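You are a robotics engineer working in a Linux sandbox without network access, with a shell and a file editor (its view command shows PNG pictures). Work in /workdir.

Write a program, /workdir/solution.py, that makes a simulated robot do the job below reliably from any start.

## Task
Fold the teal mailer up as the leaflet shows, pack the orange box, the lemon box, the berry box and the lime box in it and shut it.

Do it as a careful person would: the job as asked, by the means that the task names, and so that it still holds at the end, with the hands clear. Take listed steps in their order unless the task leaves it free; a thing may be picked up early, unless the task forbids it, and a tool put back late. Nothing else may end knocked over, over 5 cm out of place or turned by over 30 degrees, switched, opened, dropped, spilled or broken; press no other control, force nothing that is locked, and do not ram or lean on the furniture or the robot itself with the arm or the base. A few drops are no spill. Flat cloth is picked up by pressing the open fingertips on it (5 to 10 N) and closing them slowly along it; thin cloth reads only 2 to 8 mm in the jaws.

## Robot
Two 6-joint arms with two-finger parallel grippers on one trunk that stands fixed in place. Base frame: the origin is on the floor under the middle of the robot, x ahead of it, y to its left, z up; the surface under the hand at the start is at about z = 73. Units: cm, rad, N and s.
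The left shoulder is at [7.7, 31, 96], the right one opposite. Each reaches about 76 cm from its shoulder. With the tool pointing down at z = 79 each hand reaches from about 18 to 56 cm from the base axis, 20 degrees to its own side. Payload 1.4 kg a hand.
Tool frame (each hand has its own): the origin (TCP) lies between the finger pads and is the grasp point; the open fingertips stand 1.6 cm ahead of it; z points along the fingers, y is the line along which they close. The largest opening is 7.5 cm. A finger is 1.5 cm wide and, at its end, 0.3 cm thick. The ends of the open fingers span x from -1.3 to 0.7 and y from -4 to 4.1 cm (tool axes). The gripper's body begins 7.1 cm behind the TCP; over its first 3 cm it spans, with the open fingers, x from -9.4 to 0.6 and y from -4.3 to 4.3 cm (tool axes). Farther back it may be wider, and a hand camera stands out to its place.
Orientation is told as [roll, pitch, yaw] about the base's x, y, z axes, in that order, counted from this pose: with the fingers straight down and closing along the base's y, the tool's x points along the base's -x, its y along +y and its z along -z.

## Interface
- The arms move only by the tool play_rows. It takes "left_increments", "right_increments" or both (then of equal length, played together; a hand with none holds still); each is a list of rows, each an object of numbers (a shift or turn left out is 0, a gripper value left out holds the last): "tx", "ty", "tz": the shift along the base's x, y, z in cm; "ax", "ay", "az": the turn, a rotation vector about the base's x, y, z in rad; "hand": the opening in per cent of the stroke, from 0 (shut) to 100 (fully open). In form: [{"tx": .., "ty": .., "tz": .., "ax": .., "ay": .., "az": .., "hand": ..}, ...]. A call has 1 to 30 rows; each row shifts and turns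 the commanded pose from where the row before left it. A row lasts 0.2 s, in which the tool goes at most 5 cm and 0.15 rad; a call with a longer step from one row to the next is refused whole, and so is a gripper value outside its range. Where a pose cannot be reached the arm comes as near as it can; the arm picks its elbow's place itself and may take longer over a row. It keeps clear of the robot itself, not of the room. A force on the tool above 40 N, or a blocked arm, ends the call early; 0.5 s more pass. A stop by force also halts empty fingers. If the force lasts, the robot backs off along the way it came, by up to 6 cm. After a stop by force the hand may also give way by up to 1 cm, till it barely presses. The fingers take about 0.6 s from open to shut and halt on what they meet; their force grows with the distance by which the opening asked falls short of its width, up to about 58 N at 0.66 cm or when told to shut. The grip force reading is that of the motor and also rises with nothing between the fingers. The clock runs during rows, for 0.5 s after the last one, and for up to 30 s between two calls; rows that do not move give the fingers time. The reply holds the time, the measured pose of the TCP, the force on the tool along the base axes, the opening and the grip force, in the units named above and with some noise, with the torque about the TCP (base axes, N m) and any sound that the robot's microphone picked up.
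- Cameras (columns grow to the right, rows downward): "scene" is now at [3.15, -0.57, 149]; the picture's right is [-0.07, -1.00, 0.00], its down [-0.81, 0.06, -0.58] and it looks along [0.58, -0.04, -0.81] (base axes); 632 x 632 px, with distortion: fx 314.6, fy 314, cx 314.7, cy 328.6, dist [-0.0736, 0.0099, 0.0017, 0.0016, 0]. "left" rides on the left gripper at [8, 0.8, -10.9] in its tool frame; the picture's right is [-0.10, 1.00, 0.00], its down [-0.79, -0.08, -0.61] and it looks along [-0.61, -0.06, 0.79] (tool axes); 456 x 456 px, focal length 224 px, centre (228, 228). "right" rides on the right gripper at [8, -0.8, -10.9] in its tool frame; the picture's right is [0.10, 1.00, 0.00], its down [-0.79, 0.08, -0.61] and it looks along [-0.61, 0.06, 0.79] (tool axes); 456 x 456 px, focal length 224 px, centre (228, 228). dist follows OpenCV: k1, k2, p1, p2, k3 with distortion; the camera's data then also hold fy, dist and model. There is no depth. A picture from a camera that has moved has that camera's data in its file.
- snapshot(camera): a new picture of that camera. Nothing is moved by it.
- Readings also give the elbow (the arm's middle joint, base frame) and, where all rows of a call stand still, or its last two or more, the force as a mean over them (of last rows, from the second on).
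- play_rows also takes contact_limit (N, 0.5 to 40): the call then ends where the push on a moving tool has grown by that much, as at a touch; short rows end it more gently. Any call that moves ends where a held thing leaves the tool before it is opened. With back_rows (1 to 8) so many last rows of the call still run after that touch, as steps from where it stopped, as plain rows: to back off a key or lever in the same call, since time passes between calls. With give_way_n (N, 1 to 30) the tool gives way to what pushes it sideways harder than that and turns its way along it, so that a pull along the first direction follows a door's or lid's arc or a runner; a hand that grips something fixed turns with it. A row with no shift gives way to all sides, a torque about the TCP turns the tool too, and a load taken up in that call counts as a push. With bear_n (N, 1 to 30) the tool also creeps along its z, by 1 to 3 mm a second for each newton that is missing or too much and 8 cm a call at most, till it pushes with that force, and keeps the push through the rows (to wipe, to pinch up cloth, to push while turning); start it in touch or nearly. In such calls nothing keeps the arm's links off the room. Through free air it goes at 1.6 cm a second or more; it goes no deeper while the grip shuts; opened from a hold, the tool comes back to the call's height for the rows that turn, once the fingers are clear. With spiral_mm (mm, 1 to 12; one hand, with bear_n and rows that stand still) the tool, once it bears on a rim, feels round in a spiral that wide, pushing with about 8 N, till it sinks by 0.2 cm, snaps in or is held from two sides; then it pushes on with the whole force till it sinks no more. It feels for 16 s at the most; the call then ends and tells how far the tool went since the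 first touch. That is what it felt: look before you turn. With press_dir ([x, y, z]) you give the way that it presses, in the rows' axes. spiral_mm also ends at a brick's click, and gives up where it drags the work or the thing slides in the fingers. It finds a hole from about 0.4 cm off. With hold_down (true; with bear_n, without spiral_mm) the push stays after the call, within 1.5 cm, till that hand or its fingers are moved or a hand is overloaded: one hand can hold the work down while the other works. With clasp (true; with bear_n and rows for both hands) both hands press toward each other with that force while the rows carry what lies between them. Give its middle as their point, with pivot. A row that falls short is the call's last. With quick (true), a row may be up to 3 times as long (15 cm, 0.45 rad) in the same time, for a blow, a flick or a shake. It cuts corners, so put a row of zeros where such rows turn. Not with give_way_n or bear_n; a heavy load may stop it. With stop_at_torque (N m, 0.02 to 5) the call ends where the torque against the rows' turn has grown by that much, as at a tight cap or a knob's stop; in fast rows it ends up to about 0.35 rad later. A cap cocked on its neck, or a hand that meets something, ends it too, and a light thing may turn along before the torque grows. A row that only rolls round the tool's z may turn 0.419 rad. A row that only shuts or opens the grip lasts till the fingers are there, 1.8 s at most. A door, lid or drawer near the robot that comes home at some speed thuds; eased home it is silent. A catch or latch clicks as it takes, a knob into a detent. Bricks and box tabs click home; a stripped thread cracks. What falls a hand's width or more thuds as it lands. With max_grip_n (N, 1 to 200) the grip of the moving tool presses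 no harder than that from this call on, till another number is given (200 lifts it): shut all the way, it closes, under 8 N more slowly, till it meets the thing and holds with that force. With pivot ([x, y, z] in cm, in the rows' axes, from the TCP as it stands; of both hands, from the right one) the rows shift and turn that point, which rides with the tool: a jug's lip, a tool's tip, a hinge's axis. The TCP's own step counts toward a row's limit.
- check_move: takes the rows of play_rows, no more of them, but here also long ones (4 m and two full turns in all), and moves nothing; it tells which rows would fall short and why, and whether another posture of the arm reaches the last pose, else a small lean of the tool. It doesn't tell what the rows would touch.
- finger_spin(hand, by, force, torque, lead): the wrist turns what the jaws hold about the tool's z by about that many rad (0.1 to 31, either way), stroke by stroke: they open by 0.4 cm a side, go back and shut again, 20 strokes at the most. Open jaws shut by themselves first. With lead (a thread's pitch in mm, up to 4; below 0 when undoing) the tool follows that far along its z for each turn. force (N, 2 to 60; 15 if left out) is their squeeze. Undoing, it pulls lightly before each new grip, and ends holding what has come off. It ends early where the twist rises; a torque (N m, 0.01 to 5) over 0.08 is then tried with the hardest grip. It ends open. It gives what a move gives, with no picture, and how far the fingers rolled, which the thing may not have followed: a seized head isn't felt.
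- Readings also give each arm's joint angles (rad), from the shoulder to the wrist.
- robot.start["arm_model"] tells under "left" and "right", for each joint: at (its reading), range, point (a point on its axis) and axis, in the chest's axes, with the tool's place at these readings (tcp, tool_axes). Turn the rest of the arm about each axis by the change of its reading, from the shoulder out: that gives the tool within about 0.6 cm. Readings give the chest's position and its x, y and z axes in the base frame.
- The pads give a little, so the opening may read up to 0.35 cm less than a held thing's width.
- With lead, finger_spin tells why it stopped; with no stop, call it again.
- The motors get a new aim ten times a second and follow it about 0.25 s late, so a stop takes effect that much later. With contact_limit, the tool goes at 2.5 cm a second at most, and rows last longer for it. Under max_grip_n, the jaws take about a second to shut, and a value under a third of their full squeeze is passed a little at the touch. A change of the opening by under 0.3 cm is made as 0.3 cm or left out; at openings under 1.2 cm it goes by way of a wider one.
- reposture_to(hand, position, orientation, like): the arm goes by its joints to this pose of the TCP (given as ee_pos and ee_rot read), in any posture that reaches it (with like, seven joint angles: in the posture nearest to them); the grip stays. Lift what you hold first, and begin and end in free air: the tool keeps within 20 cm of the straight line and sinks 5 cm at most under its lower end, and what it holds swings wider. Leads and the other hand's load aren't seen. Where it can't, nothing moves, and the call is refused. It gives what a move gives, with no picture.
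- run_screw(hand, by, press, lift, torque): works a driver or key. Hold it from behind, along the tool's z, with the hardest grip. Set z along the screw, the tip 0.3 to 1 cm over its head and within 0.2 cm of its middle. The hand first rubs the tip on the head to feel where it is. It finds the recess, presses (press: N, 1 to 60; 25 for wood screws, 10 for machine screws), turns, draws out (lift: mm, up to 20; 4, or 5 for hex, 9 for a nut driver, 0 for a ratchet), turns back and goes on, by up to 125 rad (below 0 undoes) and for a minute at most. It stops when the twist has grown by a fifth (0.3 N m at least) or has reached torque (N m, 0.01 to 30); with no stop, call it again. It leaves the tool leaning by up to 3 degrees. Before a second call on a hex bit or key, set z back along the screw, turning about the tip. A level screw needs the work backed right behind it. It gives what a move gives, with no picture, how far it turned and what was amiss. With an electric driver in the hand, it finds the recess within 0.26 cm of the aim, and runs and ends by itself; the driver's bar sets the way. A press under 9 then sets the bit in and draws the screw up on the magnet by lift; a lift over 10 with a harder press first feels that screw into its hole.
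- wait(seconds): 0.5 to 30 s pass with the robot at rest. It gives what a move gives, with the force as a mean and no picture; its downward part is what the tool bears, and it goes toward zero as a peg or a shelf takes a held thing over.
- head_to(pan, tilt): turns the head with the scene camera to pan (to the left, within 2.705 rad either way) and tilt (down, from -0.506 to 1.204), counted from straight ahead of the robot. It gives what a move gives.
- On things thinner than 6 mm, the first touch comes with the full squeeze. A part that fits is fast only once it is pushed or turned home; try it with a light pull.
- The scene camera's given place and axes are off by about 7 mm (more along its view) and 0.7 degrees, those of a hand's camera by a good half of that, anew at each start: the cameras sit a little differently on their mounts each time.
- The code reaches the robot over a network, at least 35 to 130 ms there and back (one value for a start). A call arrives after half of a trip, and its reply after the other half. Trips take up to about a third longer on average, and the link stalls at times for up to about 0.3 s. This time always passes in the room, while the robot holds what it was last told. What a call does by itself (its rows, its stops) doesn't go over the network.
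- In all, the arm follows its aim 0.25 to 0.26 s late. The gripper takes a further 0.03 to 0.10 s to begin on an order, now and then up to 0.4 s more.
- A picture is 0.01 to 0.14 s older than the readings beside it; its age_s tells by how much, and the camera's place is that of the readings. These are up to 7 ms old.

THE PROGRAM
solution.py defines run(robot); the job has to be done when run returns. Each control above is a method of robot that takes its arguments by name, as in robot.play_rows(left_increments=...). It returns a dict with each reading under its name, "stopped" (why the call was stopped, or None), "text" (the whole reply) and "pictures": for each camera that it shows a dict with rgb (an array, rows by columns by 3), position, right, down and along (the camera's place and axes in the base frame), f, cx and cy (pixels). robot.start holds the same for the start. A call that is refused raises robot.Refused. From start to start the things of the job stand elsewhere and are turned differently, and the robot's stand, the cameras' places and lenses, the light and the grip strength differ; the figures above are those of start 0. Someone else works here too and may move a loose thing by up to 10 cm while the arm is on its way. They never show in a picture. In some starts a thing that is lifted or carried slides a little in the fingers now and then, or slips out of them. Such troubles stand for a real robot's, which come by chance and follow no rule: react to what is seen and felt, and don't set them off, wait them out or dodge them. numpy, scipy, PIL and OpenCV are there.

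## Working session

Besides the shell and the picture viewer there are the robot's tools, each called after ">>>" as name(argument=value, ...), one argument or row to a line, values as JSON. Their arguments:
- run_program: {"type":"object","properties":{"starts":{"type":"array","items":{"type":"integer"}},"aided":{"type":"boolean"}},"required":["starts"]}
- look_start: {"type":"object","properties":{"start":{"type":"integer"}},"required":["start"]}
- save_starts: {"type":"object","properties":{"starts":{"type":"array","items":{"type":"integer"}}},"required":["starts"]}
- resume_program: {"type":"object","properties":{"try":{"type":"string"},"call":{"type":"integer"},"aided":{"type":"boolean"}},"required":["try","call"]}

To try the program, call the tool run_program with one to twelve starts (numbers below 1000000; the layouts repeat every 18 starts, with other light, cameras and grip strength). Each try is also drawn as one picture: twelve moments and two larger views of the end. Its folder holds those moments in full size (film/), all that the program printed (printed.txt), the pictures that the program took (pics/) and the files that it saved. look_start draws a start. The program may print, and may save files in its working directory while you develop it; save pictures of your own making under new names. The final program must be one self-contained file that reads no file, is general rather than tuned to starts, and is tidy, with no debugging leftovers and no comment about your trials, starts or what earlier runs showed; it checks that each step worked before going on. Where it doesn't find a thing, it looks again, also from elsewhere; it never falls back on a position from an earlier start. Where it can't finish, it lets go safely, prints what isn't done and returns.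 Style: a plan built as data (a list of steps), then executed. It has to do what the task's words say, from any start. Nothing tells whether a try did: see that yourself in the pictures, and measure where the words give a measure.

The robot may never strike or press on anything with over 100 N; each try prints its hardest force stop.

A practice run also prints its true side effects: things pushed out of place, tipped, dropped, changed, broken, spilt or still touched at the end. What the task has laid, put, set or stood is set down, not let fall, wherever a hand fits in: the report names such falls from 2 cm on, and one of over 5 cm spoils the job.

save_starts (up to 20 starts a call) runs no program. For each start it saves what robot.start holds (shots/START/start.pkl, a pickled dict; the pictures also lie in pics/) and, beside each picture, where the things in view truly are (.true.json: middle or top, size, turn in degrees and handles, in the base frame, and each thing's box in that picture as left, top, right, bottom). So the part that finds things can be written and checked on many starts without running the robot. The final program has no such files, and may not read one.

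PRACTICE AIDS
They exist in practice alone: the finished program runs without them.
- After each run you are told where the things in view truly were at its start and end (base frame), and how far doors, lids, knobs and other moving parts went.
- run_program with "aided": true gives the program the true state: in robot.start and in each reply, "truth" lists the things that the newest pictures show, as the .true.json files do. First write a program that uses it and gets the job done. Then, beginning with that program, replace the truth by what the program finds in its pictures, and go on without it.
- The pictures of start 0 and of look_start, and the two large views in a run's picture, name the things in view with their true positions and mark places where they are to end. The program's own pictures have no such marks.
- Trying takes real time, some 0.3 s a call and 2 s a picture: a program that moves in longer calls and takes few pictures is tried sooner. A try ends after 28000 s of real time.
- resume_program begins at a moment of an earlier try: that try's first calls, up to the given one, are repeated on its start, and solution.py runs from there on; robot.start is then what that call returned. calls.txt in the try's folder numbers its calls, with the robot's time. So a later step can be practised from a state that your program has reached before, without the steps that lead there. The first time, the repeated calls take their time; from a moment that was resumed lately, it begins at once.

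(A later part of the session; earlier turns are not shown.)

```bash
cd /workdir; wc -l src/*.py; cat src/e_job.py
```

```text
  194 src/a_geom.py
  162 src/b_vision.py
  136 src/b_wstate.py
  128 src/b_xboxes.py
  271 src/c_robot.py
   53 src/d_cal.py
   70 src/d_watch.py
  430 src/e_job.py
  158 src/f_pack.py
  126 src/g_plan.py
 1728 total


# ---------------------------------------------------------------- poses at the mailer

OTHER = {"left": "right", "right": "left"}
EAR_STANDS, WALL_STANDS = 72, 79        # least angles of an ear and its wall that a side can be rolled over
FOLLOW = 0.8                            # share of the fingers' way that a blank dragged by them goes
GAP = 7.8                               # between the open fingertips

# Where a hand holds the card down: spot (u, v), stance, opening, force.
ON_FLOOR_FRONT = ((6, -2), (0, 38, 5, 90), 0, 15)
ON_FLOOR_BACK = ((6, 1.5), (0, 35, 12, 90), 0, 15)
ON_FLOOR_INSIDE = ((3.3, 0), (-90, 34, 16, 180), 0, 14)
ON_SIDE_FLAP = ((17.3, 0), (0, 38, 0, 90), STROKE, 22)

# Ways of a fingertip along a panel's outer face: crease angle, u, v, clearance, stance.
UNDER_LID = [(0, 8.6, 14.5, 0, -90, 0, 55, 180), (15, 8.3, 14.5, 0, -90, 0, 58, 180),
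             (50, 8.3, 14, 0, -90, 0, 60, 180), (80, 8.3, 13.5, 0.1, -90, -5, 55, 180),
             (100, 8.3, 13, 0.1, -90, -5, 50, 180)]
ONTO_LID = [(40, 8.3, 14, 0, -90, 0, 60, 180), (58, 8.3, 14, 0.1, -90, -5, 60, 180), (78, 5, 13.5, 0.4, -90, -8, 57, 180)]
BEHIND_BACK = [(62, 5, 11, 1.2, -90, -14, 60, 180), (90, 5, 11, 0.4, -90, -5, 55, 180),
               (105, 5, 11, 0.3, -90, -3, 51, 180), (125, 5, 11, 0.2, -90, 0, 45, 180), (151, 5, 11, 0.1, -90, 10, 35, 180)]
BEHIND_FRONT = [(15, 5.5, -9.15, 1.25, 0, 35, 28, 90), (40, 5.5, -9.3, 0.65, 0, 35, 28, 90),
                (65, 5.5, -9.3, 0.35, 0, 35, 27, 90), (95, 5.5, -8.85, 0.35, 0, 35, 20, 90),
                (130, 5.5, -8.7, 0.3, 0, 35, 15, 90), (156, 5.5, -8.8, 0.2, 0, 35, 15, 90)]
BEHIND_EAR = {
    "back": [(-22, 11.6, 5.8, 0.5, 187, -31, 8, -90), (0, 11.6, 5.8, 0.4, 187, -31, 8, -90),
             (25, 11.6, 6.15, 0.4, 187, -31, -8, -90), (60, 11.4, 6.4, 0.3, 187, -29, -27, -90),
             (90, 11.3, 6.35, 0.3, 187, -27, -31, -90), (138, 11.3, 6.3, 0.4, 187, -24, -31, -90)],
    "front": [(-22, 11.6, -5.8, 0.5, 187, -24, 22, 90), (0, 11.6, -5.8, 0.4, 187, -24, 22, 90),
              (25, 11.5, -6.15, 0.4, 187, -24, 18, 90), (60, 11.2, -6.3, 0.3, 187, -24, 10, 90),
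              (90, 10.9, -6.1, 0.3, 187, -24, 5, 90), (143, 10.9, -6.0, 0.4, 187, -24, 0, 90)]}
BEHIND_WALL = {"front": [(angle, 6, -8.6, 0.3, 0, 35, 20, 90) for angle in (55, 94)],
               "back": [(angle, 5.5, 8.9, 0.3, -90, -5, 55, 180) for angle in (55, 94)]}

# Rolling a side over: outer wall's angle, inner wall's angle to it, way along the inner wall, clearance,
# pitch, lean, and room between the second finger and the outer wall (jaws shut where it is below 0).
ROLL = [(3, 22, 1.9, 0.5, 0, 50, -9), (20, 32, 2.1, 0.35, 0, 50, -9), (50, 42, 2.6, 0.25, 8, 54, -9),
        (78, 55, 3.0, 0.15, 22, 52, -9), (81, 58, 3.05, 0.14, 24, 49, 0.6), (93, 72, 3.3, 0.1, 34, 36, 0.6),
        (92, 95, 3.3, 0.1, 38, 18, 0.1), (90, 125, 3.5, 0.1, 38, 3, 0), (90, 150, 3.9, 0.05, 38, 0, 0),
        (90, 162, 3.9, 0, 38, 0, 0)]


def stays(angle):
    """The angle that a crease springs back to from this one."""
    return 0.6 * (angle - 15)


def outside(mailer, side, panel, u, v, clear):
    """A point off a panel's outer face and the direction into that face, as the hand on that side sees them."""
    rot, shift = mailer.frames()[panel]
    mirror = np.array([SIDES[side], 1, 1])
    point = mailer.local(rot @ (np.array([u, v, -clear]) * mirror) + shift)
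    return point * mirror, rot[:, 2] @ mailer.axes * mirror


def arc(mailer, side, panel, keys, first, last, stiffness=0.0):
    """Poses of a fingertip that follows a panel from one crease angle to another.

    It leans on the panel as hard as a crease of that stiffness (N cm per degree) pushes back.
    """
    keys, poses, (_, crease, axis, _) = np.array(keys, float), [], PANELS[panel]
    for angle in np.linspace(first, last, 2 + int(abs(last - first) / 5)):
        u, v, clear, *stance = (np.interp(angle, keys[:, 0], column) for column in keys.T[1:])
        point, inward = outside(mailer.but({panel: angle}), side, panel, u, v, clear)
        point[2] = max(point[2], 0.3)
        lever = np.linalg.norm(np.cross([SIDES[side] * u, v, 0] - crease, axis))
        push = stiffness * max(angle - max(mailer[panel], stays(angle)), 0) / lever
        poses.append(Stance(mailer, side, *stance).at(point, push * inward, opening=0, pace=0.8))
    return poses


def roll_pose(mailer, side, outer, fold, along, clear, pitch, lean, room):
    """One finger on the inner side wall; the other one, once the jaws are open, outside the outer wall."""
    folded = mailer.but({f"{side} outer": outer, f"{side} rim": fold / 2, f"{side} inner": fold / 2})
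    point, inward = outside(folded, side, f"{side} inner", 13.76 + along, -1.0, clear)
    point[2] = max(point[2], 0.3)
    gap = 0 if room < 0 else (SIDE_U + 0.1 + room - point[0]) / np.cos(np.radians(lean))
    return Stance(mailer, side, -90, pitch, lean, 180).at(point, inward * min(0.9, 0.3 + outer / 120), gap, 0.7, -gap / 2)


def flap_grip(mailer, side, panel, opening=0, pitch=45):
    """The jaws on both faces of a wing, or of the tuck flap."""
    upright = mailer.but({"back": 90, "lid": 0, panel: 0})
    u, height, pitch = (4.8, 16.66, 41) if panel == "tuck" else (LID_U + 2.1, 10.6, pitch)
    pose = Stance(upright, side, 0, pitch).at([u, HALF_V, height])
    (rot0, shift0), (rot, shift) = upright.frames()[panel], mailer.frames()[panel]
    return Pose(rot @ rot0.T @ (pose.tip - shift0) + shift, rot @ rot0.T @ pose.axes, opening=opening)


def straddle(mailer, side, panel, spot, stance, clear=0.1, least=0.0, force=0.0):
    """One finger at a spot on the outer face of a wing or the tuck flap, the other one on the lid."""
    stance = Stance(mailer, side, *stance)
    if panel != "tuck":
        stance.corner = -stance.corner
    point, _ = outside(mailer, side, panel, *spot, clear)
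    rot, shift = mailer.frames()["lid"]
    gap = ((shift - stance.origin - stance.frame @ point) @ rot[:, 2] - 0.1) / (stance.across @ rot[:, 2])
    gap = max(gap, least)
    return stance.at(point, force * unit([0, HALF_V, WALL - 2] - point * [0, 1, 1]), gap, 0.7, -gap / 2)


def over_wing(mailer, side, wing, lid, clear=0.15, least=0.0):
    folded, stance = mailer.but({f"{side} wing": wing, "lid": lid}), (20, 42, np.clip(lid + 10, 10, 52), 90)
    return straddle(folded, side, f"{side} wing", (LID_U + 2.7, 17.2 - lid / 60), stance, clear, least)


def over_tuck(mailer, lid, tuck, along=3.1, **options):
    return straddle(mailer.but({"lid": lid, "tuck": tuck}), "right", "tuck", (1.5, 19.47 + along), (0, 45, 32, 90), **options)


def on_lid(mailer, lid, u, force=0.0):
    point, inward = outside(mailer.but({"lid": lid}), "left", "lid", u, 17.4, 0.15)
    return Stance(mailer, "left", 0, 51).at(point, force * inward, 0, 0.6)


def on_side_wall(mailer, side, opening=0):
    return Stance(mailer, side, -90, 43).at([EAR_U, -1.8, 3.4], opening=opening)


def box_grip(bottom, axes, pitch, height=0.8):
    """The jaws across a box with this middle of its underside and these axes, the camera toward its x."""
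    hand = axes @ tool_axes(0, pitch)
    return Pose(bottom + axes @ [0.4, 0, height] - 0.55 * min(pitch / 10, 1) * hand[:, 0], hand)


# ---------------------------------------------------------------- folding

class Folder(Watcher):
    """Slides the mailer about and folds its creases."""

    def approach(self, paths, **options):
        """Swing hands to the first poses of their paths, see that the mailer is still there, and go on."""
        self.rig.move_both({side: [path[0].swung()] for side, path in paths.items()}, **options)
        if not self.touching:
            self.confirm()
        self.touching |= set(paths)
        self.rig.move_both({side: path[1:] for side, path in paths.items()})
        self.rig.settle(*paths)

    def withdraw(self, *sides, opening=None):
        """Ease off, back the hands out along their fingers and take them to their lookouts."""
        goals = {side: self.rig.arms[side].goal for side in sides}
        self.rig.move_both({side: [goal.shifted(0, opening=opening)] * (3 if opening else 1)
                            + [goal.shifted(0.4 * UP), goal.shifted(0.4 * UP).backed(8)] for side, goal in goals.items()})
        self.touching -= set(sides)
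        self.look_out(*sides)

    @contextmanager
    def holding(self, side, spot, stance, opening, force):
        """Keep the card down with one hand."""
        stance, spot = Stance(self.mailer, side, *stance), np.r_[spot, 0.15]
        self.approach({side: [stance.at(spot, opening=opening).backed(8), stance.at(spot + UP)]})
        self.rig.move(side, stance.at(spot, -2 * UP, pace=0.4), stance.at(spot, -force * UP))
        yield
        self.withdraw(side)

    def stroke(self, goal, spots):
        """Press fingertips on these spots of the card and slide it toward a goal; it follows only in part."""
        mailer, ways = self.mailer, {}
        centre, swing = mailer.place(CENTRE), wrap(goal["yaw"] - mailer["yaw"])
        for side, spot in spots.items():
            way = [centre + t * (goal.place(CENTRE) - centre) + about(UP, t * swing) @ (mailer.place(spot) - centre)
                   for t in np.linspace(0, 1 / FOLLOW, 7)]
            axes = self.rig.arms[side].easy_axes(way) if mailer["back"] < 10 else Stance(mailer, side, 0, 38).axes
            ways[side] = [Pose(point - (0.55 * axes[:, 0] if axes[2, 0] < -0.1 else 0), axes, opening=0) for point in way]
        self.approach({side: [way[0].shifted(7 * UP, opening=0), way[0].shifted(UP)] for side, way in ways.items()})
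        self.rig.move_together({side: (
            [way[0].shifted(0, -2 * UP, pace=0.4), way[0].shifted(0, -8 * UP)],
            [b.shifted(0, -8 * UP + 3.5 * unit(b.tip - a.tip), pace=1.0) for a, b in zip(way, way[1:])],
            [way[-1].shifted(0, -8 * UP), way[-1], way[-1].shifted(7 * UP)]) for side, way in ways.items()})
        self.touching.clear()

    def slide(self, place):
        """Take the mailer one stroke nearer to one of its working places."""
        mailer, final = self.mailer, self.table.places[place]
        if mailer["right outer"] > 45:
            self.approach({"right": [on_side_wall(mailer, "right", 3.5).backed(7), on_side_wall(mailer, "right", 3.5)]})
            self.rig.move("right", *[on_side_wall(mailer, "right")] * 6, max_grip_n=15)
            self.rig.move("right", on_side_wall(final, "right").shifted(0, pace=0.7))
            self.rig.settle("right")
            self.withdraw("right", opening=3)
            goal = final
        else:
            goal = next_stop(mailer, final)
            swing, shift = wrap(goal["yaw"] - mailer["yaw"]), goal.place(CENTRE) - mailer.place(CENTRE)
            if mailer["back"] > 10:
                spots = {side: np.array([16.8 * sign, 0, 0.15]) for side, sign in SIDES.items()}
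            elif np.linalg.norm(shift) > 4:
                side = "left" if (mailer.place(CENTRE) + shift / 2)[1] > 0 else "right"
                near = mailer.local([34, -6 * SIDES[side], TABLE_Z] - shift) - CENTRE
                spots = {side: CENTRE + near * [1, 1, 0] * min(1, 5 / np.linalg.norm(near))}
            else:
                across = about(UP, -90 - mailer["yaw"] - swing / FOLLOW / 2)[:, 0]
                spots = {side: CENTRE + min(11, on_card(sign * across) - 1.5) * sign * across for side, sign in SIDES.items()}
            self.stroke(goal, spots)
        return {key: goal[key] for key in PLACE}

    def lift_edge(self, sides, panel, crease, way, length, least=8, target=45):
        """Raise a flat panel's edge: one finger stands on the card, the other one carries the edge round it.

        crease is the point (u, v) of the crease to work at, way the direction (degrees) from there to the edge.
        """
        rig, first = self.rig, np.clip(self.mailer[panel], 0, 15)
        out, gap, press = about(UP, way)[:, 0], GAP - 0.8, 14
        behind = gap - length * np.cos(np.radians(first))
        anchor, rate = np.r_[crease, 0.1] - behind * out, length / (length + behind)

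        def pose(roll, gap, force, share=0.0, opening=None, lift=0.0, pace=2.0):
            """The hand rolled about the standing finger; the other one takes a share of the force."""
            along = np.cos(np.radians(roll - 1.2)) * out + np.sin(np.radians(roll - 1.2)) * UP
            dip = max(pitch, np.interp(roll, (5, 25), (0, 28)))
            stance = Stance(self.mailer, "right", 0 if way % 180 else -90, dip, roll - 1.2, way)
            return stance.at(anchor + lift * UP + share * gap * along, -force * UP, opening, pace, out.sum() * gap * (share - 0.5))

        for pitch, side in itertools.product(range(least, 40, 4), sides):
            arm = rig.arms[side]
            if arm.reaches((pose(roll, GAP, 0, lift=lift) for roll in (0, 10, 20, 30) for lift in (0, 6)), 0.25):
                break
        self.rest(OTHER[side])
        self.approach({side: [pose(0, GAP, 0, opening=STROKE, lift=6), pose(0, GAP, 0, lift=0.7)]}, max_grip_n=9)
        rig.move(side, pose(0, GAP, 2, 0.5, pace=0.3), pose(0, GAP, press / 2, 0.3), pose(0, GAP, press, 0.3))
        rig.move(side, *[pose(0, gap, press, 0.3, gap - 2.8)] * 7)
        for angles in np.array_split(np.arange(first + 3, target + 1, 3.0), 3):
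            path = []
            for angle in angles:
                roll = rate * (angle - first)
                gap = behind * np.cos(np.radians(roll)) + length * np.cos(np.radians(angle - roll))
                path.append(pose(roll, gap, min(press + roll, 21), 0, gap - 2.8))
            rig.move(side, *path, holding=True)
            if arm.opening < gap - 2.2:
                break
        else:
            rig.wait(4)
        roll = min(roll, rate * max(stays(target) - first, 0))
        rig.move(side, pose(roll, gap, press), pose(roll, GAP, 6, 0, STROKE), pose(roll, GAP, 3), pose(roll, GAP, 0, lift=0.5),
                 pose(roll, GAP, 0, lift=4), pose(0, GAP, 0, lift=6))
        self.touching.clear()

    def sweep(self, side, panel, keys, stiffness, dwell, entry, mailer=None):
        """Push a panel past its place, let the crease set, and ease it back; entry lists offsets to come in by."""
        mailer, frame = mailer or self.mailer, Stance(self.mailer, side).frame
        top = keys[-1][0]
        way = arc(mailer, side, panel, keys, max(keys[0][0], mailer[panel] - 20), top, stiffness)
        self.approach({side: [way[0].shifted(frame @ offset, opening=0) for offset in entry]})
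        self.rig.move(side, *way)
        self.rig.wait(dwell)
        same_spot = [(key[0], *keys[-1][1:3], *key[3:]) for key in keys]
        way = arc(mailer, side, panel, same_spot, top, max(keys[0][0], stays(top) - 8))
        self.rig.move(side, *way, *(way[-1].shifted(frame @ offset) for offset in entry[::-1]))

    def raise_back(self):
        """Slip a finger in under the raised wing and bring up the back wall by the lid."""
        rig, mailer, stance = self.rig, self.mailer, Stance(self.mailer, "right", -90, 0, 55, 180)
        with self.holding("left", *ON_FLOOR_FRONT):
            self.approach({"right": [stance.at([14.5, 14.5, 6], opening=0), stance.at([13.5, 14.5, 1])]})
            rig.move("right", stance.at([13.5, 14.5, 0.25], -UP, pace=0.4), stance.at([11, 14.5, 0.25], -UP, pace=0.6),
                     *arc(mailer, "right", "back", UNDER_LID, 0, 95, 0.15))
            rig.wait(2)
            rig.move("right", *arc(mailer, "right", "back", UNDER_LID, 95, 40))
        with self.holding("left", *ON_SIDE_FLAP):
            rig.move("right", *arc(mailer, "right", "back", ONTO_LID + BEHIND_BACK[2:], 40, 151, 0.15))
            rig.wait(10)
            way = arc(mailer, "right", "back", BEHIND_BACK, 151, 73)
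            rig.move("right", *way, way[-1].shifted(mailer.axes @ [9, 0, 2]))
            self.look_out("right")

    def crease_back(self):
        with self.holding("left", *ON_SIDE_FLAP):
            self.sweep("right", "back", BEHIND_BACK, 0.15, 10, [(8.8, -0.3, 0.3), (4, 0.2, 0.2)])
            self.look_out("right")

    def crease_front(self):
        with self.holding("left", *ON_FLOOR_BACK):
            self.sweep("right", "front", BEHIND_FRONT, 0.15, 10, [(0, -1.8, 6), (0, -1.5, 0)])
            self.look_out("right")

    def crease_ears(self, side):
        with self.holding(OTHER[side], *ON_SIDE_FLAP):
            for wall, keys in BEHIND_EAR.items():
                ear = f"{side} {wall} ear"
                if self.mailer[ear] < EAR_STANDS:
                    self.sweep(side, ear, keys, 0.045, 7, [(5.5, 0, 6.5), (2.5, 0, 1.5)], self.mailer.but({wall: 84}))
            self.look_out(side)

    def right_walls(self):
        """Push the front and back wall upright again where they lean outward."""
        with self.holding("left", *ON_SIDE_FLAP):
            for wall, entry in (("back", [(9.5, 0, 3), (4, 0, 1)]), ("front", [(3, -2, 5), (0, 0, 1)])):
                if self.mailer[wall] < WALL_STANDS + 3:
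                    self.sweep("right", wall, BEHIND_WALL[wall], 0.15, 3, entry)
                    self.look_out("right")

    def take_flaps(self, flaps, **options):
        """Shut the jaws lightly on wings or the tuck flap."""
        grips = {side: flap_grip(self.mailer, side, panel, 4, **options) for side, panel in flaps.items()}
        self.approach({side: [grip.backed(6), grip] for side, grip in grips.items()})
        self.rig.move_both({side: [grip.shifted(0, opening=0)] * 6 for side, grip in grips.items()}, max_grip_n=8)

    def flatten_wing(self):
        """Bend the raised wing back level with the lid, out of the side wall's way."""
        grips = [flap_grip(self.mailer.but({"right wing": angle, "back": back}), "right", "right wing", pitch=40)
                 for angle, back in ((0, 85), (-20, 88), (0, 86))]
        with self.holding("left", *ON_SIDE_FLAP):
            self.take_flaps({"right": "right wing"}, pitch=40)
            self.rig.move("right", *grips[:2])
            self.rig.wait(4)
            self.rig.move("right", grips[2])
            self.withdraw("right", opening=3)

    def latch_side(self, side):
        """Roll a side wall up and over the ears, squeeze it flat and press its tabs into the floor."""
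        rig, mailer = self.rig, self.mailer
        low, top = Stance(mailer, side, -90, 0, 50, 180), Stance(mailer, side)
        with self.holding(OTHER[side], *ON_FLOOR_INSIDE):
            self.approach({side: [low.at([21.5, -1, 6], opening=0), low.at([20.5, -1, 1])]}, max_grip_n=10)
            rig.move(side, low.at([20, -1, 0.3], -0.5 * UP, pace=0.4), low.at([17, -1, 0.3], -0.5 * UP, pace=0.6))
            for first, last in zip(ROLL, ROLL[1:]):
                keys = [last] if first[-1] < 0 <= last[-1] else np.linspace(first, last, 6)[1:]
                rig.move(side, *(roll_pose(mailer, side, *key) for key in keys))
            _, v, height = mailer.local(rig.arms[side].pose.tip)
            squeeze = Pose(mailer.place([EAR_U * SIDES[side], v, height]), rig.arms[side].goal.axes)
            for grip, down, sink in ((22, -3, 0), (6, 9, 0), (6, 14, .5), (6, 18, 1), (10, 0, 0), (10, 22, 1)):
                rig.move(side, *[squeeze.shifted(-sink * UP, -down * UP, opening=0)] * 6, max_grip_n=grip)
            rig.move(side, squeeze, *[squeeze.shifted(0, opening=2.5)] * 3, squeeze.backed(7))
        rim = np.array([7.75, -0.3, 5.25])
        self.approach({side: [top.at(rim + [0, -2, 4], opening=0), top.at(rim + UP)]})
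        rig.move(side, top.at(rim, -2 * UP, pace=0.4), *[top.at(rim, -10 * UP)] * 3)
        rig.move(side, top.at(rim), top.at(rim + UP), top.at(rim + [2, -3, 5]))
        self.touching.clear()

    def crease_wings(self):
        """Take both wings and fold them in turn, so that each hand steadies the mailer for the other."""
        rig, last = self.rig, [self.mailer[f"{side} wing"] for side in SIDES]
        self.take_flaps({side: f"{side} wing" for side in SIDES})
        for angles in ((45, 45), (45, 110), (45, 62), (110, 50), (62, 62)):
            rig.move_both({side: [flap_grip(self.mailer.but({f"{side} wing": angle}), side, f"{side} wing")
                                  for angle in np.linspace(start, end, 8)[1:]] for side, start, end in zip(SIDES, last, angles)})
            if max(angles) > 100:
                rig.wait(6)
            last = angles
        self.withdraw(*SIDES, opening=3)

    def crease_tuck(self):
        rig, mailer = self.rig, self.mailer

        def grips(first, last):
            return [flap_grip(mailer.but({"lid": lid, "tuck": tuck}), "right", "tuck") for lid, tuck in np.linspace(first, last, 10)]

        self.approach({"left": [on_side_wall(mailer, "left", 3).backed(6), on_side_wall(mailer, "left", 3)]})
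        rig.move("left", *[on_side_wall(mailer, "left")] * 6, max_grip_n=15)
        self.take_flaps({"right": "tuck"})
        rig.move("right", *grips((mailer["lid"], mailer["tuck"]), (-25, 97)))
        rig.wait(8)
        rig.move("right", *grips((-25, 97), (-5, 60))[::3])
        self.withdraw("right", opening=3)
        self.withdraw("left", opening=3)

    def lower_lid(self):
        """Squeeze the wings in, bring the lid down till they are inside, and press it on so that it stays half shut."""
        rig, mailer, lid = self.rig, self.mailer, self.mailer["lid"]
        aside = {side: mailer.axes[:, 0] * 5 * sign for side, sign in SIDES.items()}
        first = {side: over_wing(mailer, side, mailer[f"{side} wing"], lid, 0.9, 3.8) for side in SIDES}
        self.approach({side: [pose.shifted(aside[side] + UP, opening=pose.opening), pose] for side, pose in first.items()})
        rig.move_both({side: [over_wing(mailer, side, wing, lid, 0.1, 3.3) for wing in np.linspace(mailer[f"{side} wing"], 101, 6)]
                       for side in SIDES})
        rig.move_both({side: [over_wing(mailer, side, 101, angle) for angle in np.linspace(lid, 53, 9)[1:]] for side in SIDES})
        away = {side: over_wing(mailer, side, 88, 50, 0.5, 3.5) for side in SIDES}
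        leave = {side: [pose, pose.shifted(aside[side] + 3 * UP), pose.shifted(aside[side] + 9 * UP)] for side, pose in away.items()}
        rig.move("left", *leave["left"])
        rig.move("left", on_lid(mailer, 50, 5).shifted(4 * UP, opening=0), on_lid(mailer, 45, 5), on_lid(mailer, 54, 5, 1))
        rig.move("right", *leave["right"])
        self.look_out("right")
        rig.move("left", on_lid(mailer, 62, 5, 1), on_lid(mailer, 69, 5, 1))
        rig.wait(3)
        rig.move("left", *(on_lid(mailer, angle, 5) for angle in (60, 48, 38)))
        self.withdraw("left")

    def tuck_in(self):
        """With one hand behind the mailer, bend the tuck flap back and lead it down behind the front wall."""
        rig, mailer, arm = self.rig, self.mailer, self.rig.arms["right"]
        lid, tuck, stop = mailer["lid"], mailer["tuck"], Stance(mailer, "left", 22, 54)
        behind = [stop.at([10, 7.5, 9], opening=0), stop.at([4, 7, 3.6]), stop.at([-0.7, 6.5, 3.4])]
        self.approach({"left": behind})
        rig.move("left", stop.at([-0.7, 5.3, 3.4], pace=0.5))
        first = over_tuck(mailer, lid, tuck, clear=0.6, least=5.5)
        self.approach({"right": [first.shifted(mailer.axes @ [5, 0, 6], opening=first.opening), first.shifted(3 * UP), first]})
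        rig.move("right", *(over_tuck(mailer, np.interp(angle, (tuck, 124), (lid, 54)), angle,
                                      least=np.interp(angle, (85, 110), (5, 0)), force=min((angle - tuck) / 30, 1.9))
                            for angle in np.linspace(tuck, 124, 8)))
        extra = -UP
        for angles in ((58, 122), (63, 119), (67, 116), (71, 112), (73, 109)):
            pose = over_tuck(mailer, *angles, force=1.7)
            pose.force[:3] += extra
            rig.move("right", pose)
            extra = np.clip(extra + 1.3 * (pose.tip - arm.pose.tip), -3, 3)
        pose = over_tuck(mailer, 73, 100, along=2.6)
        rig.move("right", pose.shifted(0, extra * UP, pose.opening), pose.shifted(0, extra * UP, pose.opening + 1.5))
        self.withdraw("right")
        rig.move("left", *behind[::-1])
        self.touching.clear()

    def press_lid(self):
        mailer = self.mailer
        first = on_lid(mailer, mailer["lid"] - 8, 0)
        self.approach({"left": [first.shifted(6 * UP, opening=0), first]})
        self.rig.move("left", *(on_lid(mailer, max(lid, mailer["lid"]), 0, force) for lid, force in ((76, 1), (83, 2), (90, 4), (90, 6))))
        self.rig.wait(5)
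        self.rig.move("left", on_lid(mailer, 90, 0), on_lid(mailer, 90, 0).shifted(7 * UP))
        self.touching.clear()


def on_card(direction):
    """How far the flat blank reaches from its middle in a direction."""
    outlines = [outline[:, :2].astype(np.float32) for *_, outline in PANELS.values()]
    for reach in np.arange(5, 14, 0.5):
        point = tuple((CENTRE + reach * direction)[:2])
        if max(cv2.pointPolygonTest(outline, point, True) for outline in outlines) < -0.4:
            break
    return reach


def next_stop(mailer, final):
    """Where one stroke is to take the blank: toward its place first, then round."""
    swing, shift = np.clip(wrap(final["yaw"] - mailer["yaw"]), -35, 35), final.place(CENTRE) - mailer.place(CENTRE)
    if np.linalg.norm(shift) > 4 and mailer["back"] < 10:
        swing, shift = 0, shift * min(1, 10 / np.linalg.norm(shift))
    turned = mailer.but({"yaw": mailer["yaw"] + swing})
    x, y, _ = turned.origin + mailer.place(CENTRE) + shift - turned.place(CENTRE)
    return turned.but({"x": x, "y": y})
```

```bash
cd /workdir; cat src/a_geom.py src/c_robot.py
```

```text
import copy
import itertools
import re
from collections import namedtuple
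from contextlib import contextmanager

import cv2
import numpy as np
from scipy.ndimage import map_coordinates
from scipy.optimize import least_squares
from scipy.spatial import cKDTree
from scipy.spatial.transform import Rotation

SIDES = {"left": -1, "right": 1}        # sign of each hand's side along the mailer's length
TABLE_Z = 73.0
UP = np.array([0.0, 0.0, 1.0])


class Trouble(Exception):
    """A step could not be done."""


# ---------------------------------------------------------------- geometry

def turn(vector):
    return cv2.Rodrigues(np.asarray(vector, float))[0]


def turn_vector(matrix):
    return Rotation.from_matrix(matrix).as_rotvec()


def about(axis, degrees):
    return turn(np.asarray(axis, float) * np.radians(degrees))


def unit(vector):
    vector = np.asarray(vector, float)
    return vector / np.linalg.norm(vector, axis=-1, keepdims=True)


def wrap(degrees, period=360.0):
    return (degrees + period / 2) % period - period / 2


FINGERS_DOWN = np.diag([-1.0, 1.0, -1.0])


def read_rotation(angles):
    return Rotation.from_euler("xyz", angles).as_matrix() @ FINGERS_DOWN


# ---------------------------------------------------------------- the mailer
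# Flat coordinates (cm): u along the floor's length, v toward the lid, w out of the inner face.

CARD = 0.16
WALL = 5.0              # height of the walls
HALF_V = 4.89           # creases of the front and back wall
EAR_U = 8.05            # creases of the ears
SIDE_U = 8.28           # creases of the outer side walls
LID_U = 7.46            # creases of the lid's wings
LID = 9.58              # depth of the lid


def _panels():
    """name: (parent, point on the crease, crease axis, outline), parents first."""
    def both(half):
        return half + [(-u, v) for u, v in reversed(half)]

    notch = [(1.1 * np.cos(a), -9.9 + 1.05 * np.sin(a)) for a in np.radians([70, 35, 0])]
    panels = {
        "floor": (None, (0, 0), (1, 0), both([(SIDE_U, -HALF_V), (SIDE_U, HALF_V)])),
        "front": ("floor", (0, -HALF_V), (-1, 0), both(notch + [(EAR_U, -9.9), (EAR_U, -HALF_V)])),
        "back": ("floor", (0, HALF_V), (1, 0), both([(EAR_U, HALF_V), (EAR_U, 9.89)])),
        "lid": ("back", (0, 9.89), (1, 0), both([(LID_U, 9.89), (LID_U, 19.47)])),
        "tuck": ("lid", (0, 19.47), (1, 0),
                 both([(7.0, 19.47), (7.0, 22.0), (6.75, 22.95), (6.0, 23.7), (5.0, 23.95)])),
    }
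    ear = [(EAR_U, 5.08), (12.15, 5.08), (12.5, 5.45), (12.5, 8.05), (10.2, 9.6), (EAR_U, 9.72)]
    right = {
        "front ear": ("front", EAR_U, [(u, -v) for u, v in reversed(ear)]),
        "back ear": ("back", EAR_U, ear),
        "outer": ("floor", SIDE_U, [(SIDE_U, -4.9), (13.29, -4.9), (13.29, 4.9), (SIDE_U, 4.9)]),
        "rim": ("{} outer", 13.29, [(13.29, -4.65), (13.76, -4.65), (13.76, 4.65), (13.29, 4.65)]),
        "inner": ("{} rim", 13.76, [(13.76, -4.62), (18.58, -4.32), (18.58, 4.32), (13.76, 4.62)]),
        "wing": ("lid", LID_U, [(LID_U, 10.0), (8.7, 10.5), (9.7, 11.3), (10.7, 12.5),
                                (11.58, 14.1), (11.58, 17.6), (LID_U, 19.0)]),
    }
    for side, s in SIDES.items():
        for name, (parent, crease, outline) in right.items():
            outline = [(s * u, v) for u, v in outline][::s]
            panels[f"{side} {name}"] = (parent.format(side), (s * crease, 0), (0, -s), outline)
    return {name: (parent, np.r_[point, 0.0], np.r_[axis, 0.0], np.c_[outline, np.zeros(len(outline))])
            for name, (parent, point, axis, outline) in panels.items()}


PANELS = _panels()
PLACE = ("x", "y", "yaw")


class Mailer:
    """Where the mailer lies (x, y, yaw) and how far each crease is folded, all angles in degrees."""

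    def __init__(self, values):
        self.values = {name: 0.0 for name in PANELS if name != "floor"} | values

    def __getitem__(self, key):
        return self.values[key]

    def but(self, changes):
        return Mailer(self.values | changes)

    def moved(self, keys, steps):
        return self.but({key: self[key] + step for key, step in zip(keys, steps)})

    @property
    def axes(self):
        return about(UP, self["yaw"])

    @property
    def origin(self):
        return np.array([self["x"], self["y"], TABLE_Z])

    def place(self, point):
        """From the mailer's axes (u, v, height over the table) to the base frame."""
        return np.asarray(point, float) @ self.axes.T + self.origin

    def local(self, point):
        return (np.asarray(point, float) - self.origin) @ self.axes

    def frames(self):
        """For each panel, the rotation and shift that take its flat coordinates to the base frame."""
        frames = {"floor": (self.axes, self.origin + UP * CARD / 2)}
        for name, (parent, point, axis, _) in PANELS.items():
            if parent:
                rot, shift = frames[parent]
                fold = about(axis, self[name])
                frames[name] = (rot @ fold, shift + rot @ (point - fold @ point))
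        return frames

    def outlines(self):
        return {name: PANELS[name][3] @ rot.T + shift for name, (rot, shift) in self.frames().items()}


# ---------------------------------------------------------------- arm kinematics

JOINTS = [0, 1, 3, 4, 5, 6]


class Chain:
    """The six joints of one arm."""

    def __init__(self, start, side):
        model = start["arm_model"][side]
        chest = np.array(start["chest position"], float)
        self.zero = np.array(model["at"])[JOINTS]
        self.limits = np.array(model["range"])[JOINTS]
        self.points = np.array(model["point"])[JOINTS] + chest
        self.axes = unit(np.array(model["axis"])[JOINTS])
        self.tcp = np.array(model["tcp"]) + chest
        self.tool = Rotation.from_matrix(np.array(model["tool_axes"]).T).as_matrix()

    def adjusted(self, offsets, shift, tilt):
        """This chain with offsets in its joints, and with its shoulder shifted and tilted."""
        chain, rot, shoulder = copy.copy(self), turn(np.r_[tilt, 0.0]), self.points[0]
        chain.zero, chain.axes, chain.tool = self.zero - offsets, self.axes @ rot.T, rot @ self.tool
        chain.points, chain.tcp = ((p - shoulder) @ rot.T + shoulder + shift for p in (self.points, self.tcp))
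        return chain

    def links(self, q):
        """The TCP, the tool's axes, and a point and the direction of each joint's axis."""
        rot, shift, points, axes = np.eye(3), np.zeros(3), [], []
        for point, axis, angle in zip(self.points, self.axes, q - self.zero):
            points.append(rot @ point + shift)
            axes.append(rot @ axis)
            step = turn(axis * angle)
            shift = shift + rot @ (point - step @ point)
            rot = rot @ step
        return rot @ self.tcp + shift, rot @ self.tool, np.array(points), np.array(axes)

    def pose(self, q):
        return self.links(q)[:2]

    def solve(self, position, rotation, q, lever=20.0):
        """Joint angles near q for a pose, and by how much (cm) they miss it."""
        for _ in range(60):
            tcp, tool, points, axes = self.links(q)
            miss = np.r_[position - tcp, lever * cv2.Rodrigues(rotation @ tool.T)[0].ravel()]
            if np.linalg.norm(miss) < 0.005:
                break
            jac = np.vstack([np.cross(axes, tcp - points).T, lever * axes.T])
            step = np.linalg.solve(jac.T @ jac + 0.5 * np.eye(6), jac.T @ miss)
            q = q + step * min(1.0, 0.4 / np.abs(step).max())
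        return q, np.linalg.norm(miss)


# ---------------------------------------------------------------- the arms

TIP = np.array([0.0, 0.0, 1.6])                 # end of the shut fingers, tool frame
STROKE = 7.5
STIFFNESS = np.array([80.0, 70.0, 80.0, 10.0, 10.0, 10.0])              # N m / rad
FRICTION = np.array([0.004, 0.014, 0.0125, 0.009, 0.007, 0.0065])       # rad that a joint trails by
BACKLASH = np.array([0.0025, 0.001, 0.001, 0.001, 0.0017, 0.0015])      # rad that a link trails its motor by
SAG = np.array([0.0, -0.005, 0.003, 0.003, 0.0, 0.0])
BODY_LIMITS = (([0.0, 0.0, -21.6], 23.0), ([10.0, 0.0, -12.5], 18.5))   # wrist and camera: least x
MIDDLE = np.array([0.6, 0.6, 1.6, 0.9, 1.57, 0.0])                      # a posture to start searches from


class Pose:
    """Where the fingertip is to be, the tool's axes, and the force (N) and torque (N cm) it is to exert there.

    pace is the way (cm) per row on the straight line to this pose; with None the joints swing straight there.
    """

    def __init__(self, tip, axes, force=(0, 0, 0), opening=None, pace=2.0):
        self.tip, self.axes, self.opening, self.pace = np.array(tip, float), axes, opening, pace
        self.force = np.r_[force, np.zeros(6 - len(force))]

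    def shifted(self, shift, force=(0, 0, 0), opening=None, pace=2.0):
        return Pose(self.tip + shift, self.axes, force, opening, pace)

    @property
    def room(self):
        """How much nearer to the robot's chest the wrist and the camera may come."""
        return min((self.tip + self.axes @ point)[0] - least for point, least in BODY_LIMITS)

    def backed(self, way):
        """This pose drawn back along the fingers, as far as the robot's chest allows."""
        shift = -way * self.axes[:, 2]
        shift[0] = max(shift[0], min(-self.room, 0))
        return self.shifted(shift, opening=self.opening)

    def swung(self):
        return self.shifted(0, opening=self.opening, pace=None)

    def toward(self, other, share):
        axes = turn(share * turn_vector(other.axes @ self.axes.T)) @ self.axes
        return Pose(self.tip + share * (other.tip - self.tip), axes,
                    self.force + share * (other.force - self.force), other.opening)

    def rows_to(self, other, pace):
        """How many rows the way to another pose takes."""
        angle = np.linalg.norm(turn_vector(other.axes @ self.axes.T))
        return max(np.linalg.norm(other.tip - self.tip) / pace, angle / min(0.13, 0.04 + 0.045 * pace),
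                   np.linalg.norm(other.force[:3] - self.force[:3]) / 8)


class Arm:
    """One arm: its calibration, its readings and what it was last told."""

    def __init__(self, start, side):
        self.side, self.chain = side, Chain(start, side)
        self.true, self.mount = self.chain, np.zeros(6)
        self.read(start)
        self.forget_aim()

    def read(self, reply):
        self.joints = np.array(reply[f"{self.side}_joint angles"], float)[JOINTS]
        self.opening = reply[f"{self.side}_opening"]
        self.told = (np.array(reply[f"{self.side}_ee_pos"], float), read_rotation(reply[f"{self.side}_ee_rot"]))

    def forget_aim(self):
        """Take the arm's present place for its aim, as the robot does after a stop."""
        self.aim = self.told
        self.wanted, self.lead, self.trim = self.joints.copy(), np.zeros(6), np.zeros(6)
        self.force = np.zeros(6)

    def pose_at(self, joints):
        tcp, axes = self.true.pose(joints)
        return Pose(tcp + axes @ TIP, axes)

    @property
    def pose(self):
        return self.pose_at(self.joints)

    @property
    def goal(self):
        return self.pose_at(self.wanted).shifted(0, self.force)

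    def solve(self, pose, near=None, margin=0.03):
        """The joint readings for a pose, or None where it is out of reach."""
        q, miss = self.true.solve(pose.tip - pose.axes @ TIP, pose.axes, MIDDLE if near is None else near)
        low, high = self.chain.limits.T
        inside = (q > low + margin).all() and (q < high - margin).all() and q[2] > 0.35 + margin
        return q if miss < 0.05 and inside else None

    def reaches(self, poses, margin=0.1):
        return all(pose.room > 0 and self.solve(pose, margin=margin) is not None for pose in poses)

    def easy_axes(self, points):
        """The most upright axes, the camera toward the shoulder, in which the fingertip gets to all the points."""
        away = np.mean(points, 0) - self.chain.points[0]
        yaw = np.degrees(np.arctan2(-away[1], -away[0]))
        for pitch in (0, 10, 20, 30, 38):
            axes = tool_axes(yaw, pitch)
            if self.reaches((Pose(point, axes) for point in points), 0.2):
                break
        return axes

    def tip_jacobian(self, joints):
        tcp, tool, points, axes = self.true.links(joints)
        return np.c_[np.cross(axes, tcp + tool @ TIP - points), axes].T

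    def track(self, poses):
        """(joints, force, opening) for each row of the way through the poses."""
        rows, last, joints = [], self.goal, self.wanted
        for pose in poses:
            if pose.pace is None:
                first, joints = joints, self.reach(pose)
                way = [self.pose_at(first + k / 8 * (joints - first)) for k in range(9)]
                count = 1 + int(8 * max(a.rows_to(b, 4.0) for a, b in zip(way, way[1:])))
                rows += [(first + k / count * (joints - first), pose.force, pose.opening) for k in range(1, count + 1)]
            else:
                count = 1 + int(last.rows_to(pose, pose.pace))
                for k in range(1, count + 1):
                    between = last.toward(pose, k / count)
                    joints = self.reach(between, joints)
                    rows.append((joints, between.force, between.opening))
            last = pose
        return rows

    def reach(self, pose, near=None):
        joints = self.solve(pose, near, margin=0.0)
        if joints is None:
            raise Trouble(f"the {self.side} hand cannot reach {pose.tip.round(1)}")
        return joints

    def advance(self, joints, force):
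        """Move the aim so that the joints come to these angles against friction and a force; gives the step."""
        self.lead = np.clip(self.lead + 3 * (joints - self.wanted), -FRICTION, FRICTION)
        self.wanted, self.force = joints, force
        bend = self.tip_jacobian(joints).T @ force / 100 / STIFFNESS
        low, high = self.chain.limits.T
        aim = self.chain.pose(np.clip(joints + self.lead + self.trim + bend - SAG, low + 0.01, high - 0.01))
        step = np.r_[aim[0] - self.aim[0], turn_vector(aim[1] @ self.aim[1].T)]
        self.aim = aim
        return step


def row_at(rows, share):
    """The row of (joints, force, opening) at a share of the way through a track."""
    place = max(share * len(rows) - 1, 0)
    (joints, force, _), after = rows[int(place)], rows[min(int(np.ceil(place)), len(rows) - 1)]
    return joints + place % 1 * (after[0] - joints), force + place % 1 * (after[1] - force), after[2]


class Rig:
    """The robot: moves the calibrated arms and takes pictures."""

    def __init__(self, robot):
        self.robot = robot
        self.arms = {side: Arm(robot.start, side) for side in SIDES}
        self.errors = np.zeros(40)          # of the scene camera and of both arms, as calibrated
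        self.reply, self.clicks = robot.start, 0

    def take(self, reply):
        self.reply = reply
        self.clicks += "click" in str(reply.get("heard"))
        for arm in self.arms.values():
            arm.read(reply)

    def play(self, tracks, holding=False, **options):
        """Play rows of (joints, force, opening), for one arm or for both at once."""
        count = max(len(rows) for rows in tracks.values())
        waiting = [{side: row_at(rows, (k + 1) / count) for side, rows in tracks.items()} for k in range(count)]
        while waiting:
            played, done = {side: [] for side in tracks}, []
            for number, rows in enumerate(waiting):
                if len(done) > 24:
                    break
                steps = {side: self.arms[side].advance(*row[:2]) for side, row in rows.items()}
                parts = 1 + int(max(max(np.linalg.norm(s[:3]) / 4.9, np.linalg.norm(s[3:]) / 0.148)
                                    for s in steps.values()))
                done += [number + 1] * parts
                for side, step in steps.items():
                    row = dict(zip(("tx", "ty", "tz", "ax", "ay", "az"), map(float, step / parts)))
                    if rows[side][2] is not None:
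                        row["hand"] = float(np.clip(100 * rows[side][2] / STROKE, 0, 100))
                    played[side] += [row] * parts
            self.take(self.robot.play_rows(**{f"{side}_increments": rows for side, rows in played.items()}, **options))
            stop = self.reply["stopped"]
            if stop and "left the tool" in stop and not holding:
                for side in tracks:
                    self.arms[side].aim = self.arms[side].told
                waiting = waiting[done[int(re.search(r"row (\d+)", stop).group(1)) - 1] - 1:]
            elif stop:
                for side in tracks:
                    self.arms[side].forget_aim()
                raise Trouble(f"a move was cut short: {stop}")
            elif "out of reach" in self.reply["text"]:
                raise Trouble("a pose was out of reach")
            else:
                waiting = waiting[done[-1]:]

    def move(self, side, *poses, **options):
        self.move_both({side: poses}, **options)

    def wait(self, seconds):
        self.take(self.robot.wait(seconds=seconds))

    def move_both(self, paths, **options):
        for side, poses in paths.items():
            if poses[0].pace is None:
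                self.arms[side].trim = np.zeros(6)
        self.play({side: self.arms[side].track(poses) for side, poses in paths.items()}, **options)

    def move_together(self, stages):
        """Move hands through lists of poses, stage by stage, so that they begin and end each stage at once."""
        for paths in zip(*stages.values()):
            self.move_both(dict(zip(stages, paths)))

    def settle(self, *sides, within=0.12, tries=3):
        """Take out what the free hands still miss their goals by."""
        for _ in range(tries):
            arms = [self.arms[side] for side in sides]
            arms = [arm for arm in arms if np.linalg.norm(arm.pose.tip - arm.goal.tip) > within]
            if not arms:
                return
            for arm in arms:
                miss = arm.wanted - arm.joints
                moving = np.abs(miss) > 0.0015
                arm.trim = np.clip(np.where(moving, arm.trim + miss * 0.8, arm.trim), -2 * FRICTION, 2 * FRICTION)
                arm.lead = np.where(moving & (miss * arm.lead < 0), 0.6 * FRICTION * np.sign(miss), arm.lead)
            self.play({arm.side: [(arm.wanted, arm.force, None)] for arm in arms})

    def look(self, camera):
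        picture = self.robot.snapshot(camera=camera)["pictures"][camera]
        view = View(camera, picture)
        if camera in self.arms:
            view.ride_on(self.arms[camera])
        self.place_camera(view)
        return view

    def place_camera(self, view):
        """Put a view's camera where the calibration has it."""
        position, axes = view.told
        if view.camera in self.arms:
            arm = self.arms[view.camera]
            tcp, tool = arm.true.pose(view.joints)
            view.position, view.axes = tcp + tool @ (position + arm.mount[:3]), tool @ turn(arm.mount[3:]) @ axes
        else:
            view.position, view.axes = position + self.errors[:3], turn(self.errors[3:6]) @ axes


def tool_axes(yaw, pitch=0.0, lean=0.0, toward=0.0):
    """Fingers down with the camera on the side `yaw`, that side dipped by `pitch`, then leaned to point `toward`."""
    side = about(UP, toward) @ [1.0, 0.0, 0.0]
    return about(np.cross(side, UP), lean) @ about(UP, yaw) @ about([0, 1, 0], pitch) @ np.diag([1.0, -1.0, -1.0])


class Stance:
    """A way to hold a hand at the mailer. Places and angles are written for the right hand, mirrored for the left."""

    def __init__(self, mailer, side, yaw=0.0, pitch=0.0, lean=0.0, toward=90.0):
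        sign, axes = SIDES[side], tool_axes(yaw, pitch, lean, toward)
        self.origin, self.frame = mailer.origin, mailer.axes * [sign, 1, 1]
        self.axes = self.frame @ axes * [1, sign, 1]
        self.corner = 0.55 * np.clip(pitch / 10, -1, 1) * self.axes[:, 0]      # the fingertip's lower corner
        self.across = -self.frame @ axes[:, 1]

    def at(self, point, force=(0, 0, 0), opening=None, pace=2.0, finger=0.0):
        """The pose with the fingertip, or a finger that far along the jaws' line, at a point (u, v, height)."""
        lever, force = self.corner + finger * self.across, self.frame @ np.asarray(force, float)
        return Pose(self.origin + self.frame @ np.asarray(point, float) - lever, self.axes,
                    np.r_[force, np.cross(lever, force)], opening, pace)
```

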